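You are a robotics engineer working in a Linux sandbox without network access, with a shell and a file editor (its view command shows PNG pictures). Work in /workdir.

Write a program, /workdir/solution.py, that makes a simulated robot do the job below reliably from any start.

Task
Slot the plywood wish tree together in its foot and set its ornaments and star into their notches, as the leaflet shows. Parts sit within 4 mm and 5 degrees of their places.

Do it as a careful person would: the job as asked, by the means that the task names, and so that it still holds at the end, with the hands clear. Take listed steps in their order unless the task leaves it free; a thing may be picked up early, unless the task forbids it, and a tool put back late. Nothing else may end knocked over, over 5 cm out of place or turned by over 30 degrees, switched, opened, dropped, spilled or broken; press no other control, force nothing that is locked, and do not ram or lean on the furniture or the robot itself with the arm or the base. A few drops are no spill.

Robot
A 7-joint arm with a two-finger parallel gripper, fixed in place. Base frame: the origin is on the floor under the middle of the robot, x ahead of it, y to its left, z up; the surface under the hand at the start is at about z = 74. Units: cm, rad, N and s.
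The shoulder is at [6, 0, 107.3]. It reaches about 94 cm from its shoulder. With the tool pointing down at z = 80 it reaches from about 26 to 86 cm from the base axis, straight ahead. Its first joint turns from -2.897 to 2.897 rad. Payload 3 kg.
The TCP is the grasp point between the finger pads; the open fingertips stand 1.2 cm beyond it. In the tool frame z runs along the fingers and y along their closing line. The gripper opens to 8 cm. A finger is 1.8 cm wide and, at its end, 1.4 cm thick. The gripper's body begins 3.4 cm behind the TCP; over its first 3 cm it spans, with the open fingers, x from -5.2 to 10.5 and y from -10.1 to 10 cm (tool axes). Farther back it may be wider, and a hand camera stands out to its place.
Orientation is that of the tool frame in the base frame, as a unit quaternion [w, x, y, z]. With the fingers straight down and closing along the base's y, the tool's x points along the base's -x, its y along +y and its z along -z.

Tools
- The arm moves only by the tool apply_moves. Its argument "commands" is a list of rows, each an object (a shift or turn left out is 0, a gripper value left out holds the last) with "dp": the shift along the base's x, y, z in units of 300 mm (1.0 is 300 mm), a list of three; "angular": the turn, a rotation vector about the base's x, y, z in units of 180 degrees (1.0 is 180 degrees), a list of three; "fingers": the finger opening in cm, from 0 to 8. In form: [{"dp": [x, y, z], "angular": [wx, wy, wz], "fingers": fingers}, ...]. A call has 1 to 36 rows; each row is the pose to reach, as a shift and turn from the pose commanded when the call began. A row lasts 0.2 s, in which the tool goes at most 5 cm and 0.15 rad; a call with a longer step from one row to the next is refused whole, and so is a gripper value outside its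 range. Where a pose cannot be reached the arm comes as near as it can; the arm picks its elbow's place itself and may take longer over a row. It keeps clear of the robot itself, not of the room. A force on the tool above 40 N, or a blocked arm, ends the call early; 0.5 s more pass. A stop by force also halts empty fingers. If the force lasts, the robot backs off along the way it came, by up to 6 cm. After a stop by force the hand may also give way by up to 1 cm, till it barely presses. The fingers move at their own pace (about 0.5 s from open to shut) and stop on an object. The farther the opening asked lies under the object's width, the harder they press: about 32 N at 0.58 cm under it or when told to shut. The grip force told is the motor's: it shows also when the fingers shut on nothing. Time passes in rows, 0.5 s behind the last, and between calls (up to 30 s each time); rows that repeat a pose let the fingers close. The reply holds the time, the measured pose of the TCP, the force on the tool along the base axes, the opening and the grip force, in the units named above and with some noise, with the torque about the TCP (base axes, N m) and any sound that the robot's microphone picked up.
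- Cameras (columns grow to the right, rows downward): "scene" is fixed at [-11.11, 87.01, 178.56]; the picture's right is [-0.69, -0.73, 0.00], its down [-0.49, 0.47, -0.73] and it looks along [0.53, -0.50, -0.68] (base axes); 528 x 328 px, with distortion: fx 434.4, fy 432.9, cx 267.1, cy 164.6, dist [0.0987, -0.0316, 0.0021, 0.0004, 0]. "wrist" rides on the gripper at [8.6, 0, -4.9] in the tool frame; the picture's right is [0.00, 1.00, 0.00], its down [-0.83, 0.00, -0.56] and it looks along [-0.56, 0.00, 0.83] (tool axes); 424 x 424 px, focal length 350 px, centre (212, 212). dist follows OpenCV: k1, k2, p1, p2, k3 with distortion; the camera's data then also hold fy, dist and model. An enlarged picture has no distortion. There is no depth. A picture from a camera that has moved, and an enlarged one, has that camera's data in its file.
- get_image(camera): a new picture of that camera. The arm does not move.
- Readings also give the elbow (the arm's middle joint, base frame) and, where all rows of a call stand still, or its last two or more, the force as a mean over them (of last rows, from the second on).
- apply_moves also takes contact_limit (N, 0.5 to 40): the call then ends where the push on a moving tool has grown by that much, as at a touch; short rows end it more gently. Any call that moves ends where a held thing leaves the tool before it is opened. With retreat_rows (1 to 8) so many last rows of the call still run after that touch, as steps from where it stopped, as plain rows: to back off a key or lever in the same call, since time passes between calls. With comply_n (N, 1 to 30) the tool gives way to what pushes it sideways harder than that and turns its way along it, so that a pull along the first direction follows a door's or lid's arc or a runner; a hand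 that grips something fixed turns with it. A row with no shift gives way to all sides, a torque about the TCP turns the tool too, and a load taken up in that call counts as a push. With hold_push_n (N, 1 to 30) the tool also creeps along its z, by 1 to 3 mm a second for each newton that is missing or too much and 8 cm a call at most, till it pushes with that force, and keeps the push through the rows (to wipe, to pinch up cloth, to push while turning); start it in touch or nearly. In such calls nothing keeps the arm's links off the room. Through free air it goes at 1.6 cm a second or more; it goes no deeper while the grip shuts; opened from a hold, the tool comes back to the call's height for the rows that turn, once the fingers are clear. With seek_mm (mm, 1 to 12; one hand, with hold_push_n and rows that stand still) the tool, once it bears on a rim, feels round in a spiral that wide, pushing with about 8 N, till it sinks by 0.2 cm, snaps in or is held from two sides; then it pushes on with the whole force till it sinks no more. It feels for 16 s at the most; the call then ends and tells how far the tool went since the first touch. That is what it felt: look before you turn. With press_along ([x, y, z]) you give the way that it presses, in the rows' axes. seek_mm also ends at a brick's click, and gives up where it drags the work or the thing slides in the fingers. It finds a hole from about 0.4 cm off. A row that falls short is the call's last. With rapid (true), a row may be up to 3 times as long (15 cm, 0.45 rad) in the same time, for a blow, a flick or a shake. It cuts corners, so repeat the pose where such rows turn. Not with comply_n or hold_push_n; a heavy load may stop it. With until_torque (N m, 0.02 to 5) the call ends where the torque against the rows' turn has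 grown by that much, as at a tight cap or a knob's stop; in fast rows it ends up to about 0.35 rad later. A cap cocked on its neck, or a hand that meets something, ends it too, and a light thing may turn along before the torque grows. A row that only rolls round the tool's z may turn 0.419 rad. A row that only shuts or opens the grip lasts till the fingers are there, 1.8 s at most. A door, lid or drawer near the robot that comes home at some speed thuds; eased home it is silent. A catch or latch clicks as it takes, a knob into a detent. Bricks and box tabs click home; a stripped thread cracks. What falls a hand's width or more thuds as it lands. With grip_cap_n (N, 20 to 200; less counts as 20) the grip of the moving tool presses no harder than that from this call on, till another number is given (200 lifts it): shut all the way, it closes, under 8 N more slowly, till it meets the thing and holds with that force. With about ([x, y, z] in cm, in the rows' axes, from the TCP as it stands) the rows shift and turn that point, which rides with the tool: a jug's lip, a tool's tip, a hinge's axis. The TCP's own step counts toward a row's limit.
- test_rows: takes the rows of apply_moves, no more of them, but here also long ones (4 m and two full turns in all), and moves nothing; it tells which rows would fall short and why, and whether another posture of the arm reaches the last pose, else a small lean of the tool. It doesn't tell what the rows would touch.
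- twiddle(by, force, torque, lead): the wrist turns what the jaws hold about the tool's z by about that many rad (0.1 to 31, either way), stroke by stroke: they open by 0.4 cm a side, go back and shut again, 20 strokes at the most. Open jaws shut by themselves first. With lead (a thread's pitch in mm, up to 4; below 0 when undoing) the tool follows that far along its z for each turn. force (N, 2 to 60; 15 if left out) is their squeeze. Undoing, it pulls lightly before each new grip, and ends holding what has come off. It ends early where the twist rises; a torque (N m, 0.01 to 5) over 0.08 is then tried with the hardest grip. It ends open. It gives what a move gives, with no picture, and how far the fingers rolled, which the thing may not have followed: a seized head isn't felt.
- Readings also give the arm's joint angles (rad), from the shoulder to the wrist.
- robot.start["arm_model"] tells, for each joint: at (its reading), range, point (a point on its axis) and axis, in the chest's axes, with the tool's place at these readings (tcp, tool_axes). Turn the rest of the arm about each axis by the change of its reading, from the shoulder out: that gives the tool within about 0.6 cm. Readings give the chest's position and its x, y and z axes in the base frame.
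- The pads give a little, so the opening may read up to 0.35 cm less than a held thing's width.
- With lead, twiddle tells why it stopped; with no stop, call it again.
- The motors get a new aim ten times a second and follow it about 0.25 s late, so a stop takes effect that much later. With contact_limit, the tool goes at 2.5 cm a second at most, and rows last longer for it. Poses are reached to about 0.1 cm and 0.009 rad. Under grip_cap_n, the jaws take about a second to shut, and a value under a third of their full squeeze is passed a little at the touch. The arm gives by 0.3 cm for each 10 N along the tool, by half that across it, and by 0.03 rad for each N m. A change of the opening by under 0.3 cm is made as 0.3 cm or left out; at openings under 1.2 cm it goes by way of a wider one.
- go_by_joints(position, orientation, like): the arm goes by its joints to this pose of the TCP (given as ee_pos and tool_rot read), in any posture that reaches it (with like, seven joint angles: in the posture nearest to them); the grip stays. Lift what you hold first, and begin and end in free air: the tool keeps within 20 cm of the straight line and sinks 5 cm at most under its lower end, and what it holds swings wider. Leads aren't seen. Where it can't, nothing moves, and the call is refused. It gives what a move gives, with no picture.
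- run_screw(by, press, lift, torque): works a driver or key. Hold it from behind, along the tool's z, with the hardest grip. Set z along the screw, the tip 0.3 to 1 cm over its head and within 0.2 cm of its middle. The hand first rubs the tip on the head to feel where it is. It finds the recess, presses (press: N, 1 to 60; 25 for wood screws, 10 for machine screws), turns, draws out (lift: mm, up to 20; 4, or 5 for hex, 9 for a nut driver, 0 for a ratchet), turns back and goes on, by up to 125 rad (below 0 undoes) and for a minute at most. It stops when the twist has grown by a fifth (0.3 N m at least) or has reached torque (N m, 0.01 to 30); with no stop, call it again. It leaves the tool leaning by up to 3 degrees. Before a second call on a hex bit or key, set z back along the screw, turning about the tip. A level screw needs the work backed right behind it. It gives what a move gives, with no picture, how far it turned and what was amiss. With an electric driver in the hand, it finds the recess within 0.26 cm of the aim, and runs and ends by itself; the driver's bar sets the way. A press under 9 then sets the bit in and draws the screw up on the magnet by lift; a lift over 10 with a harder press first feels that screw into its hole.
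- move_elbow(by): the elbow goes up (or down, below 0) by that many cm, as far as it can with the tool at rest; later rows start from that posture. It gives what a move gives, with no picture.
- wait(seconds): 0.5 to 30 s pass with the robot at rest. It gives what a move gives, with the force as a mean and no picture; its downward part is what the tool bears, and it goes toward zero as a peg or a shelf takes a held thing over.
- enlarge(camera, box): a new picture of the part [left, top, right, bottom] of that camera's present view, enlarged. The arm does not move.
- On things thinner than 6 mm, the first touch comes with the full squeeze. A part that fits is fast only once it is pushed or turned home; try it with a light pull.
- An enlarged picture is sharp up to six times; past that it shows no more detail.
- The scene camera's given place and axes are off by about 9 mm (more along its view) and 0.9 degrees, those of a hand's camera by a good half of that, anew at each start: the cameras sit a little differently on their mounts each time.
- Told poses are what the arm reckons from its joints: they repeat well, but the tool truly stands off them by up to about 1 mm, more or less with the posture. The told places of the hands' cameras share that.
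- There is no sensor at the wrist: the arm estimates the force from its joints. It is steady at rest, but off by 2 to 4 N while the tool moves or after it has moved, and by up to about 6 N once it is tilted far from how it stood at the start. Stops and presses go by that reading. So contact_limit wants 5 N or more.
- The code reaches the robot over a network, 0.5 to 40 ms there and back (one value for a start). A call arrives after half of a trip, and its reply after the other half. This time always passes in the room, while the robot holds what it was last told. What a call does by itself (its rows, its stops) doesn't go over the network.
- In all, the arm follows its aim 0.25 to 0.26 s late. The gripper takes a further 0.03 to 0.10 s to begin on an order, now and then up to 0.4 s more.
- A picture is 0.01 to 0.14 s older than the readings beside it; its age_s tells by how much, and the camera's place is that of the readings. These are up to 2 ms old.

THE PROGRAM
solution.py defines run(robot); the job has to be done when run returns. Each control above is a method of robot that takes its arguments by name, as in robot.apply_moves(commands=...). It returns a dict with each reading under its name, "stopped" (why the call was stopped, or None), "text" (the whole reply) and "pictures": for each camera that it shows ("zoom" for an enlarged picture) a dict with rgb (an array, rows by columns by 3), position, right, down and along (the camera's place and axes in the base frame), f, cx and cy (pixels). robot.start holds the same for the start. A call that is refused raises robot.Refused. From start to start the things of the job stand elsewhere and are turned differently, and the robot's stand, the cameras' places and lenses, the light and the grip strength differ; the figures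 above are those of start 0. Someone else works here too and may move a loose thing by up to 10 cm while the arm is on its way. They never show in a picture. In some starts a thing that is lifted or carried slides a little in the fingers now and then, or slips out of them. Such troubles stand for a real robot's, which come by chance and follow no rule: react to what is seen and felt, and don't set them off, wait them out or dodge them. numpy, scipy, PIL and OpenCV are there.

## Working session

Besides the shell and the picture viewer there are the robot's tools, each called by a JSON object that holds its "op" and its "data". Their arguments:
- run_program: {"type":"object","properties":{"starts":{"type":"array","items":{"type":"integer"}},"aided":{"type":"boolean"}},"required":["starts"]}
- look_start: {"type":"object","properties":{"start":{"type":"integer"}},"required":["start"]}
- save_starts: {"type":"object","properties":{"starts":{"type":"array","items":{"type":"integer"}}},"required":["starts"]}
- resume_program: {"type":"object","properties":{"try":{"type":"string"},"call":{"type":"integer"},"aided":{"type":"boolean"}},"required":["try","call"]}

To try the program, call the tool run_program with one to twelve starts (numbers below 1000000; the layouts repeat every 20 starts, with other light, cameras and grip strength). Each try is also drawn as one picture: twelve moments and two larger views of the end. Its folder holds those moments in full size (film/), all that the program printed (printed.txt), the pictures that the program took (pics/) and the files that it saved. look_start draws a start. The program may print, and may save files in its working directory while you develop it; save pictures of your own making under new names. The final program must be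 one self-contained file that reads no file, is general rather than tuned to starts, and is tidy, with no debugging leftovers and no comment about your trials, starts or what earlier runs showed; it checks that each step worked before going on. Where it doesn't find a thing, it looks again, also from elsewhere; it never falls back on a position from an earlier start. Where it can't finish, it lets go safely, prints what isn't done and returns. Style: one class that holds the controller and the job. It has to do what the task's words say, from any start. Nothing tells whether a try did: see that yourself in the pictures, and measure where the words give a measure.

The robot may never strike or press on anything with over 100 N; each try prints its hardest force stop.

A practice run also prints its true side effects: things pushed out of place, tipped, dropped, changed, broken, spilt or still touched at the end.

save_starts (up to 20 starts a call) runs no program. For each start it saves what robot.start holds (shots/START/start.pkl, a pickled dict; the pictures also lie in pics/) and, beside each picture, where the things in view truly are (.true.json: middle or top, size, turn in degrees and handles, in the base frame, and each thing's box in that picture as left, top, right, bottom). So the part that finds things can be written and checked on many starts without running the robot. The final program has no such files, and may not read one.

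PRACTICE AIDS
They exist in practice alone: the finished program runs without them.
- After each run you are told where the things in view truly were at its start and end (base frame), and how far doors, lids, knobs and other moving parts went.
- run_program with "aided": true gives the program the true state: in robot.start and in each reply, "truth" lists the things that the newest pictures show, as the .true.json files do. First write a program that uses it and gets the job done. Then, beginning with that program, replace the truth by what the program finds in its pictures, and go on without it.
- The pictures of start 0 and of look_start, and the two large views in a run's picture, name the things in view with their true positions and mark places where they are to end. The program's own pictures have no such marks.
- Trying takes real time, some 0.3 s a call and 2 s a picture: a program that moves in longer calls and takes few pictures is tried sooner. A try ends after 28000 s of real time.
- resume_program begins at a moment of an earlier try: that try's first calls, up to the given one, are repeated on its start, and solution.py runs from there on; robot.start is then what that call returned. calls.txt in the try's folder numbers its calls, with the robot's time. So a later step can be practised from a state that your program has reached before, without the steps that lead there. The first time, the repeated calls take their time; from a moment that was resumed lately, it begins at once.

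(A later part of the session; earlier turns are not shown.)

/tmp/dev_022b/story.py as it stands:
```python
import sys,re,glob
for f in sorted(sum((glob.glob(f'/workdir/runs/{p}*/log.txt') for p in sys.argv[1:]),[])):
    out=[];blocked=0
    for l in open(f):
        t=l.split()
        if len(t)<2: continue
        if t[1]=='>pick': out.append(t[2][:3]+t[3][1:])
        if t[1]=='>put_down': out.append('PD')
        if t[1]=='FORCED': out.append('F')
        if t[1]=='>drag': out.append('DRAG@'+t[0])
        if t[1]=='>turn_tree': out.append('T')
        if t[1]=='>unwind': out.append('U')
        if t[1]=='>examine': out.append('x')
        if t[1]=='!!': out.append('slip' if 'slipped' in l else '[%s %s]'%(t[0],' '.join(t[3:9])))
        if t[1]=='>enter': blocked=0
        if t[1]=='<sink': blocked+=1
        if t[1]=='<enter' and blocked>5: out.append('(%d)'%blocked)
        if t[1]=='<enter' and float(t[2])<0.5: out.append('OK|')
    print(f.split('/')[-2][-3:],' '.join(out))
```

{"op": "run_program", "data": {"starts": [120,121,122,123,124,125]}}

```text
start 120: the program ran to its end; ended at 1968 s after 1255 calls; force stops 5, the hardest at 40 N; side effects: none; picture: runs/023_start120/film.png
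truly, at the start (base frame, cm): tree foot middle [67.9, 20.8, 75.3], turned -4.0 degrees; light green tree panel middle [62.6, 51.1, 83.1], turned -70.0 degrees; dark green tree panel middle [64.0, -5.6, 84.9], turned -69.0 degrees; ball ornament middle [39.8, 40.1, 76.9], turned -52.0 degrees; bell ornament middle [43.9, 34.9, 76.9], turned -52.0 degrees; parcel ornament middle [48.0, 29.7, 76.9], turned -52.0 degrees; parcel ornament middle [52.8, 17.6, 76.9], turned -95.0 degrees; star ornament middle [52.2, 11.0, 77.4], turned -95.0 degrees; ball ornament middle [51.6, 4.5, 76.9], turned -95.0 degrees; bell ornament middle [50.9, -2.1, 76.9], turned -95.0 degrees; ornament holder middle [43.9, 34.9, 74.8], turned -52.0 degrees; ornament holder middle [51.9, 7.7, 74.8], turned -95.0 degrees; panel holder middle [62.6, 51.1, 75.2], turned -70.0 degrees
truly, at the end (base frame, cm): tree foot middle [65.8, 26.8, 75.3], turned 119.0 degrees; light green tree panel middle [65.8, 26.8, 83.3], turned 119.0 degrees; dark green tree panel middle [65.8, 26.8, 85.1], turned 29.0 degrees; ball ornament middle [70.3, 18.7, 80.5], turned -151.0 degrees; bell ornament middle [57.8, 22.3, 80.5], turned 119.0 degrees; parcel ornament middle [68.5, 21.9, 86.2], turned 30.0 degrees; parcel ornament middle [63.0, 31.6, 86.2], turned 29.0 degrees; star ornament middle [65.8, 26.8, 94.9], turned -61.0 degrees; ball ornament middle [61.3, 34.8, 80.5], turned 29.0 degrees; bell ornament middle [73.8, 31.3, 80.5], turned -60.0 degrees; ornament holder middle [51.7, 7.7, 74.8], turned -96.0 degrees
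setback: the bell slipped out of the fingers
setback: the ball slipped out of the fingers
setback: no way up into free air
setback: stopped in row 3: the force on the tool passed its limit at 40 N (the readings are from after the stop); the commanded pose is now the measured one
setback: the parcel slipped out of the fingers
the tree is finished
filled li da be be ba ba pa pa st

start 121: the program ran to its end; ended at 1090 s after 773 calls; force stops 0; side effects: none; picture: runs/023_start121/film.png
truly, at the start (base frame, cm): tree foot middle [52.7, 23.5, 75.3], turned 82.0 degrees; light green tree panel middle [72.8, 51.0, 83.1], turned -116.0 degrees; dark green tree panel middle [65.9, 8.3, 84.9], turned -88.0 degrees; ball ornament middle [59.7, 56.3, 76.9], turned -94.0 degrees; bell ornament middle [59.3, 49.8, 76.9], turned -94.0 degrees; parcel ornament middle [58.9, 43.2, 76.9], turned -94.0 degrees; parcel ornament middle [55.1, 9.3, 76.9], turned -99.0 degrees; star ornament middle [54.1, 2.8, 77.4], turned -99.0 degrees; ball ornament middle [53.0, -3.8, 76.9], turned -99.0 degrees; bell ornament middle [52.0, -10.3, 76.9], turned -99.0 degrees; ornament holder middle [53.6, -0.5, 74.8], turned -99.0 degrees; panel holder middle [65.9, 8.3, 75.2], turned -88.0 degrees
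truly, at the end (base frame, cm): tree foot middle [52.8, 25.0, 75.3], turned 77.0 degrees; light green tree panel middle [52.8, 25.0, 83.3], turned -104.0 degrees; dark green tree panel middle [52.8, 25.0, 85.1], turned -13.0 degrees; ball ornament middle [45.8, -2.6, 74.3], turned -14.0 degrees; bell ornament middle [55.2, 50.1, 75.1], turned -91.0 degrees; parcel ornament middle [58.9, 43.2, 76.9], turned -94.0 degrees; parcel ornament middle [55.1, 9.3, 76.9], turned -99.0 degrees; star ornament middle [54.1, 2.8, 77.4], turned -99.0 degrees; bell ornament middle [61.8, 23.0, 80.5], turned -103.0 degrees
setback: the bell slipped out of the fingers
setback: the ball slipped out of the fingers
setback: the ball slipped out of the fingers
setback: a ball is not to be found
setback: a ball is not to be found
setback: a ball is not to be found
setback: a ball is not to be found
not done: light (not checked), dark (not checked), bell (not checked), bell (not set), ball (not set), ball (not set), parcel (not set), parcel (not set), star (not set)
filled li da be -- -- -- -- -- --

start 122: the program ran to its end; ended at 1200 s after 821 calls; force stops 0; side effects: none; picture: runs/023_start122/film.png
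truly, at the start (base frame, cm): tree foot middle [71.5, 15.3, 75.3], turned 56.0 degrees; light green tree panel middle [68.4, 39.2, 83.1], turned -78.0 degrees; dark green tree panel middle [69.1, -4.6, 84.9], turned -128.0 degrees; ball ornament middle [50.9, 39.3, 76.9], turned -78.0 degrees; bell ornament middle [52.2, 32.8, 76.9], turned -78.0 degrees; parcel ornament middle [53.5, 26.3, 76.9], turned -78.0 degrees; parcel ornament middle [54.0, 12.5, 76.9], turned -89.0 degrees; star ornament middle [54.0, 5.9, 77.4], turned -89.0 degrees; ball ornament middle [54.1, -0.7, 76.9], turned -89.0 degrees; bell ornament middle [54.2, -7.3, 76.9], turned -89.0 degrees; ornament holder middle [54.1, 2.6, 74.8], turned -89.0 degrees; panel holder middle [69.1, -4.6, 75.2], turned -128.0 degrees
truly, at the end (base frame, cm): tree foot middle [71.6, 15.8, 75.3], turned -32.0 degrees; light green tree panel middle [71.6, 15.9, 83.3], turned 148.0 degrees; dark green tree panel middle [71.6, 15.8, 85.1], turned -121.0 degrees; ball ornament middle [63.8, 20.8, 80.5], turned 57.0 degrees; bell ornament middle [66.8, 8.0, 80.5], turned 149.0 degrees; parcel ornament middle [76.3, 12.9, 86.2], turned 57.0 degrees; parcel ornament middle [66.9, 18.9, 86.2], turned 58.0 degrees; star ornament middle [71.6, 15.9, 94.9], turned 148.0 degrees; ball ornament middle [79.3, 10.9, 80.5], turned -122.0 degrees; bell ornament middle [76.4, 23.7, 80.5], turned -31.0 degrees; ornament holder middle [54.0, 2.6, 74.8], turned -90.0 degrees
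setback: the bell slipped out of the fingers
setback: the parcel slipped out of the fingers
setback: the star slipped out of the fingers
the tree is finished
filled li da be be ba ba pa pa st

start 123: the program ran to its end; ended at 950 s after 1223 calls; force stops 0; side effects: none; picture: runs/023_start123/film.png
truly, at the start (base frame, cm): tree foot middle [70.3, 11.6, 75.3], turned -179.0 degrees; light green tree panel middle [65.8, 37.7, 83.1], turned -87.0 degrees; dark green tree panel middle [66.6, -11.5, 84.9], turned -93.0 degrees; ball ornament middle [55.8, 47.7, 76.9], turned -120.0 degrees; bell ornament middle [52.5, 42.0, 76.9], turned -120.0 degrees; parcel ornament middle [49.2, 36.3, 76.9], turned -120.0 degrees; parcel ornament middle [53.1, 18.6, 76.9], turned -101.0 degrees; star ornament middle [51.8, 12.1, 77.4], turned -101.0 degrees; ball ornament middle [50.5, 5.6, 76.9], turned -101.0 degrees; bell ornament middle [49.2, -0.8, 76.9], turned -101.0 degrees; ornament holder middle [52.5, 42.0, 74.8], turned -120.0 degrees; ornament holder middle [51.2, 8.9, 74.8], turned -101.0 degrees; panel holder middle [65.8, 37.7, 75.2], turned -87.0 degrees
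truly, at the end (base frame, cm): tree foot middle [69.2, 11.7, 75.3], turned 62.0 degrees; light green tree panel middle [69.2, 11.6, 83.3], turned -118.0 degrees; dark green tree panel middle [69.2, 11.6, 85.1], turned 153.0 degrees; ball ornament middle [60.8, 20.7, 74.3], turned -95.0 degrees; bell ornament middle [61.0, 15.8, 80.5], turned -116.0 degrees; parcel ornament middle [49.2, 36.3, 76.9], turned -120.0 degrees; parcel ornament middle [53.1, 18.6, 76.9], turned -101.0 degrees; star ornament middle [51.8, 12.1, 77.4], turned -101.0 degrees; ball ornament middle [73.4, 19.8, 80.5], turned -28.0 degrees; bell ornament middle [77.4, 7.4, 80.5], turned -117.0 degrees; ornament holder middle [51.2, 8.9, 74.8], turned -101.0 degrees
setback: the bell slipped out of the fingers
setback: the ball slipped out of the fingers
setback: the ball cannot be set in as it is held
setback: found no free way for the arm
setback: found no free way for the arm
setback: found no free way for the arm
setback: found no free way for the arm
setback: found no free way for the arm
setback: found no free way for the arm
setback: found no free way for the arm
setback: found no free way for the arm
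not done: light (not checked), dark (not checked), bell (not checked), bell (not checked), ball (not checked), ball (not set), parcel (not set), parcel (not set), star (not set)
filled li da be be ba -- -- -- --

start 124: the program ran to its end; ended at 1931 s after 1338 calls; force stops 0; side effects: none; picture: runs/023_start124/film.png
truly, at the start (base frame, cm): tree foot middle [42.1, 67.0, 75.3], turned 37.0 degrees; light green tree panel middle [29.0, 85.0, 83.1], turned -56.0 degrees; dark green tree panel middle [57.6, 44.8, 84.9], turned -50.0 degrees; ball ornament middle [12.8, 67.3, 76.9], turned -41.0 degrees; bell ornament middle [17.8, 63.0, 76.9], turned -41.0 degrees; parcel ornament middle [22.8, 58.7, 76.9], turned -41.0 degrees; parcel ornament middle [35.7, 42.9, 76.9], turned -64.0 degrees; star ornament middle [38.6, 37.0, 77.4], turned -64.0 degrees; ball ornament middle [41.4, 31.0, 76.9], turned -64.0 degrees; bell ornament middle [44.3, 25.1, 76.9], turned -64.0 degrees; ornament holder middle [40.0, 34.0, 74.8], turned -64.0 degrees
truly, at the end (base frame, cm): tree foot middle [42.0, 66.2, 75.3], turned 120.0 degrees; light green tree panel middle [42.0, 66.3, 83.3], turned 119.0 degrees; dark green tree panel middle [42.1, 66.3, 85.1], turned 30.0 degrees; ball ornament middle [37.6, 74.3, 80.5], turned -151.0 degrees; bell ornament middle [34.1, 61.6, 80.5], turned 120.0 degrees; parcel ornament middle [44.8, 61.4, 86.2], turned 30.0 degrees; parcel ornament middle [39.3, 71.2, 86.2], turned -151.0 degrees; star ornament middle [42.1, 66.3, 94.9], turned -60.0 degrees; ball ornament middle [46.5, 58.2, 80.5], turned -151.0 degrees; bell ornament middle [50.0, 70.9, 80.5], turned 120.0 degrees; ornament holder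 middle [40.0, 34.0, 74.8], turned -64.0 degrees
setback: the bell slipped out of the fingers
setback: the bell slipped out of the fingers
setback: the bell slipped out of the fingers
setback: the bell is not where it was
setback: the ball slipped out of the fingers
setback: the bell slipped out of the fingers
setback: the parcel slipped out of the fingers
setback: the parcel slipped out of the fingers
setback: the star slipped out of the fingers
the tree is finished
filled li da be be ba ba pa pa st

start 125: the program ran to its end; ended at 1248 s after 874 calls; force stops 0; side effects: none; picture: runs/023_start125/film.png
truly, at the start (base frame, cm): tree foot middle [71.7, 12.2, 75.3], turned 150.0 degrees; light green tree panel middle [72.1, 40.8, 83.1], turned -101.0 degrees; dark green tree panel middle [69.9, -17.5, 84.9], turned -124.0 degrees; ball ornament middle [51.1, 36.5, 76.9], turned -97.0 degrees; bell ornament middle [50.3, 29.9, 76.9], turned -97.0 degrees; parcel ornament middle [49.4, 23.4, 76.9], turned -97.0 degrees; parcel ornament middle [51.5, 11.8, 76.9], turned -88.0 degrees; star ornament middle [51.7, 5.2, 77.4], turned -88.0 degrees; ball ornament middle [51.9, -1.4, 76.9], turned -88.0 degrees; bell ornament middle [52.2, -8.0, 76.9], turned -88.0 degrees; ornament holder middle [51.8, 1.9, 74.8], turned -88.0 degrees
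truly, at the end (base frame, cm): tree foot middle [72.1, 11.5, 75.3], turned -42.0 degrees; light green tree panel middle [72.1, 11.4, 83.3], turned 138.0 degrees; dark green tree panel middle [72.1, 11.4, 85.1], turned 48.0 degrees; ball ornament middle [78.9, 5.2, 80.5], turned 47.0 degrees; bell ornament middle [78.2, 18.3, 80.5], turned -42.0 degrees; parcel ornament middle [76.2, 7.6, 86.2], turned -132.0 degrees; parcel ornament middle [68.0, 15.2, 86.2], turned 48.0 degrees; star ornament middle [72.1, 11.4, 94.9], turned -42.0 degrees; ball ornament middle [65.4, 17.6, 80.5], turned -133.0 degrees; bell ornament middle [65.9, 4.5, 80.5], turned 139.0 degrees; ornament holder middle [52.1, 1.5, 74.8], turned -88.0 degrees
setback: the ball slipped out of the fingers
setback: the parcel slipped out of the fingers
setback: the star slipped out of the fingers
the tree is finished
filled li da be be ba ba pa pa st
```

```bash
cd /workdir; python3 dev/story.py 023; cat dev/lg.sh; cat dev/crops.py; cat dev/state.py; cat dev/vw.py
```

```text
120 lig7.5/10 (6) OK| dar2.2/-0 OK| bel0.8/18 F slip x DRAG@304 x bel0.8/18 OK| DRAG@424 x DRAG@468 x DRAG@509 x DRAG@551 x T x DRAG@650 x DRAG@698 x DRAG@746 x bel4.2/116 PD x bal1.0/18 F slip bal4.2/-77 PD x bal1.0/18 OK| T bel0.8/50 U [1091 no way up into free air] PD x bel0.8/50 OK| bal4.2/90 PD x bal4.2/90 PD [1296 stopped in row 3: the force] PD x T bal4.2/50 OK| par3.4/25 F slip x par3.4/60 OK| T T T T par3.4/18 OK| sta5.7/-0 OK|
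121 lig7.5/28 OK| dar2.2/-0 OK| bel0.8/18 F slip x bel0.8/18 OK| bal4.2/36 U F slip x bal4.2/66 PD x bal1.0/18 slip x [459 found no place to look from] T [593 a ball is not to be] x x T [765 a ball is not to be] x [792 found no place to look from] x [810 found no place to look from] T [910 a ball is not to be] x T [1087 a ball is not to be]
122 lig7.5/10 OK| dar2.2/-0 OK| bel0.8/18 F slip x bel4.2/119 PD x bel0.8/18 OK| bal1.0/18 OK| T bel0.8/50 U OK| T bal1.0/18 OK| par3.4/25 F slip x par3.4/90 PD x par3.4/50 OK| T par3.4/18 OK| sta5.7/-0 F slip x sta5.7/144 PD x sta5.7/50 OK|
123 lig7.5/10 OK| dar2.2/-0 OK| bel0.8/18 F slip x bel0.8/18 OK| T bel0.8/18 OK| bal1.0/18 F slip x bal0.6/-180 PD x bal4.2/-180 PD x bal4.5/90 PD x bal1.0/18 [650 the ball cannot be set in] PD OK| bal1.0/18 OK| T bal4.2/50 U U [864 found no free way for the] PD U U [872 found no free way for the] PD U U [881 found no free way for the] PD U U [888 found no free way for the] PD U U [897 found no free way for the] PD U U [907 found no free way for the] PD U U [917 found no free way for the] PD U U [926 found no free way for the]
124 lig7.5/45 OK| dar2.2/10 OK| bel0.8/18 F slip x bel0.8/18 slip x bel0.6/-0 PD x bel0.8/18 OK| bel4.5/90 PD slip x bel4.5/90 [477 the bell is not where it] x bal1.0/18 slip x bal4.5/-179 PD x bal1.0/18 OK| T bel0.8/50 slip x DRAG@744 x bel4.2/90 PD x bel0.8/50 OK| T T bal4.2/50 OK| par3.4/25 F slip U U x par0.6/0 PD x par4.3/-90 PD x par3.4/25 slip x par3.4/50 OK| T x DRAG@1582 x par3.4/117 PD x T par3.4/50 OK| sta5.7/-0 F slip
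125 lig7.5/10 OK| dar2.2/-0 OK| bel0.8/18 OK| bal1.0/18 OK| T bel0.8/18 OK| bal1.0/18 F slip x bal4.5/90 PD x bal4.2/50 OK| par3.4/25 F slip x par3.4/90 PD x par3.4/25 OK| T par3.4/50 OK| sta5.7/-0 F slip x sta5.7/111 PD x T sta5.7/50 OK|
# usage: lg.sh run [from-time] [to-time]
awk -v a=${2:-0} -v b=${3:-99999} '$1+0>=a && $1+0<=b' /workdir/runs/$1/log.txt | grep -v "   at \|>sink\|${X:-   ok }" | sed 's/\([^ ]\)  */\1 /g; s/\[ /[/g; s/ \]/]/g' | cut -c1-${W:-120}
import sys; sys.path.insert(0,'/workdir/dev')
from vw import *
def views_of(run,p,n0):
    D,w=load(run)
    for n in range(n0,len(D['views'])):
        v,_=setup(D,w,n); px=w.project(v,np.array([p]))[0]
        if (px>15).all() and (px<409).all(): yield D,w,n,v,px
def after_last_slip(run):
    n=0;last=0
    import re
    for l in open(f'/workdir/runs/{run}/log.txt'):
        m=re.search(r' v(\d+) ',l)
        if m: n=max(n,int(m[1]))
        if 'slipped' in l or 'DRAG' in l or '>drag' in l: last=n
    return last+1
if __name__=='__main__':
    rows=[]
    for a in sys.argv[1:]:
        run,*p=a.split(','); p=[float(x) for x in p]; ims=[]
        for D,w,n,v,px in views_of(run,p,after_last_slip(run)):
            r=int(5.5*v.f/np.linalg.norm(v.camera[:3,3]-p))
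            im=cv2.getRectSubPix(v.rgb,(2*r,2*r),tuple(px.astype(float))).astype('u1'); im=np.ascontiguousarray(cv2.resize(im,(200,200),interpolation=cv2.INTER_CUBIC)[...,::-1])
            c=cv2.blur(w.codes(v).astype('f4'),(3,3))[int(px[1]),int(px[0])]
            cv2.putText(im,'%s:%d'%(run[-3:],n),(3,14),0,.5,(0,255,255),1); cv2.putText(im,'%.2f %.2f %.2f'%tuple(c),(3,194),0,.5,(0,255,255),1); ims.append(im)
            if len(ims)==7: break
        rows.append(np.hstack(ims+[np.zeros((200,200,3),'u1')]*(7-len(ims))))
    cv2.imwrite('/workdir/dev/m.png',np.vstack(rows))
import sys,time; sys.path.insert(0,'/workdir/dev')
from vw import *
def state(run):
    D,w=load(run); v,_=setup(D,w,len(D['views'])-1); w.things=[th(*t) for t in D['things']]; w.foot=w.of_kind('foot')[0]
    w.overview=[w.make_view(e['pic']) for e in D['views'][:12] if e['pic']['position'][2]>115]
    for s in w.seats:
        for t in w.of_kind(s.kind):
            if np.linalg.norm((w.seat_pose(s)-t.pose)[:3,3])<.3: s.part=t
    for t in w.things:
        if t.kind in OUTLINES and t.pose[2,1]>.98 and not among(t,w.tree()): t.stand=min(w.of_kind('holder',*RACK_SLOTS),key=lambda r:np.linalg.norm((r.pose-t.pose)[:2,3]))
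    return w
if __name__=='__main__':
  for run in sys.argv[1:]:
    w=state(run); print(run,'foot',w.foot.pose[:3,3])
    for p in w.of_kind(*OUTLINES):
        if not p.stand and not among(p,w.tree()):
            t=time.time(); g=next(w.rescue_grips(p),None); t1=time.time(); d=next(w.drags(p),None)
            print(p.kind,middle_of(p),'n',p.pose[:3,2],'holds',len(w.holds([p])),'rescue',g and g.width,'%.1fs'%(t1-t),'drag',d and (d[0][:3,3],d[0][:3,2],d[1]),'%.1fs'%(time.time()-t1))
import sys,pickle; sys.path.insert(0,'/workdir/dev')
from core import *
np.set_printoptions(precision=2,suppress=True,linewidth=200)
def load(run):
    D=pickle.load(open(f'/workdir/runs/{run}/views.pkl','rb')); return D,WishTree(SimpleNamespace(start=D['start']))
th=new_thing
def setup(D,w,n):
    e=D['views'][n]; w.reading=dict(w.reading,width=e['width']); w.camera_error=e['err']; w.table=e['table']; w.table_tint=e['tint'] if e['tint'] is not None else D['views'][-1]['tint']
    w.things=[th(*t) for t in e['things']]; v=w.make_view(e['pic']); fitted=[]
    for g in e['fits']:
        for k,p in g:
            c=[t for t in w.things if t.kind==k]; t=min(c,key=lambda t:np.linalg.norm((t.pose-p)[:3,3])) if c else th(k,p)
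            t.pose=p
            if not any(t is x for x in fitted): fitted.append(t)
    return v,fitted
def draw(w,v,things,sc=1.4):
    im=cv2.resize(v.rgb.astype('u1'),None,fx=sc,fy=sc,interpolation=cv2.INTER_CUBIC)
    for t in things:
        e=w.find_edges(t,v,0.08) if t.kind in COLOURS else None
        if e is None: continue
        for a,m in zip(w.project(v,e[0]),e[2]): cv2.circle(im,tuple(np.round((a+.5)*sc-.5).astype(int)),1,(0,255,255) if abs(m)<max(1.2,.036*e[3]) else (255,0,255),-1)
    return np.ascontiguousarray(im[...,::-1])
if __name__=='__main__':
    ims=[]
    for a in sys.argv[2:]:
        run,n=a.split(':') if ':' in a else (sys.argv[1],a); D,w=load(run); v,f=setup(D,w,int(n)); im=draw(w,v,f or w.things,1.2 if len(sys.argv)<6 else 0.95); cv2.putText(im,a,(3,14),0,.5,(0,255,255),1); ims.append(im)
    H=max(i.shape[0] for i in ims); W=max(i.shape[1] for i in ims); ims=[cv2.copyMakeBorder(i,0,H-i.shape[0],0,W-i.shape[1],0) for i in ims]
    n=min(4,len(ims))
    while len(ims)%n: ims.append(ims[0]*0)
    cv2.imwrite('/workdir/dev/m.png',np.vstack([np.hstack(ims[k:k+n]) for k in range(0,len(ims),n)]))
```

```bash
cd /workdir; sh dev/lg.sh 023_start121 380 640; python3 dev/crops.py 023_start121,45.8,-2.6,74.3 023_start121,55.2,50.1,75.1
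```

```text
 388 detect ball v75 0.98 [46.27 -0.14 74.63]
 388 >examine ball
 398 detect ball v76 1.00 [46.28 -0.36 74.46]
 398 detect ball v77 1.00 [46.28 -0.32 74.41]
 398 fit ball v76 0.99 [46.32 -0.34 74.36] d0.36 r0.7
 398 >pick ball w1.0/18 
 419 >insert ball
 425 !! insert the ball slipped out of the fingers
 425 >search 
 425 >search_seat ball
 429 fit ball v80 0.00 [51.49 14.42 78.25] d0.00 r0.0
 429 fit ball v80 0.00 [51.49 14.42 79.65] d0.00 r0.0
 429 fit ball v80 0.00 [51.49 14.42 81.05] d0.00 r0.0
 439 fit long_rack+ v82 1.00 [53.38 -0.63 75.21] d0.45 r0.2
 446 fit long_rack+ v83 0.89 [53.58 -0.28 74.81] d0.57 r0.1
 450 fit holder v84 0.97 [72.2 50.81 75.55] d0.47 r0.1
 459 >examine ball
 459 !! examine found no place to look from
 495 fit short_rack+ v94 1.00 [59.12 49.46 74.93] d0.41 r0.1
 505 fit long_rack+ v96 0.96 [53.53 -0.29 74.73] d0.29 r0.4
 518 fit holder v98 1.00 [72.2 50.71 75.58] d0.26 r0.2
 518 fit short_rack+ v98 0.89 [59.05 49.73 74.95] d0.28 r0.3
 522 fit holder v99 1.00 [72.4 50.73 75.4] d0.27 r0.2
 522 fit long_rack+ v99 1.00 [53.49 -0.45 75.12] d0.38 r0.2
 522 fit short_rack+ v99 1.00 [59.06 49.51 75.08] d0.25 r0.2
 540 fit long_rack+ v101 0.80 [53.77 -0.42 74.73] d0.48 r0.9
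 546 fit long_rack+ v102 0.95 [53.45 -0.41 74.9] d0.36 r1.2
 546 fit short_rack+ v102 0.87 [58.96 49.42 75.01] d0.33 r0.1
 555 fit long_rack+ v104 0.80 [53.59 0.45 75.18] d0.92 r0.3
 555 >find_tree
 566 >turn_tree 1.60 
 593 fit foot+ v108 0.86 [52.67 25.07 75.31] d0.08 r2.5
 593 <turn_tree 1.0
 593 !! search a ball is not to be found
 593 >search 
 597 fit long_rack+ v109 0.95 [53.37 -0.34 75.] d0.84 r0.3
 608 fit long_rack+ v111 0.87 [53.58 -0.27 74.78] d0.47 r0.2
 613 fit holder v112 0.97 [72.14 50.77 75.62] d0.34 r0.1
 613 fit short_rack+ v112 0.85 [58.97 49.68 75.06] d0.26 r0.0
 621 >examine ball
 630 fit ball v116 0.00 [11.03 22.81 75.42] d0.00 r0.0
```

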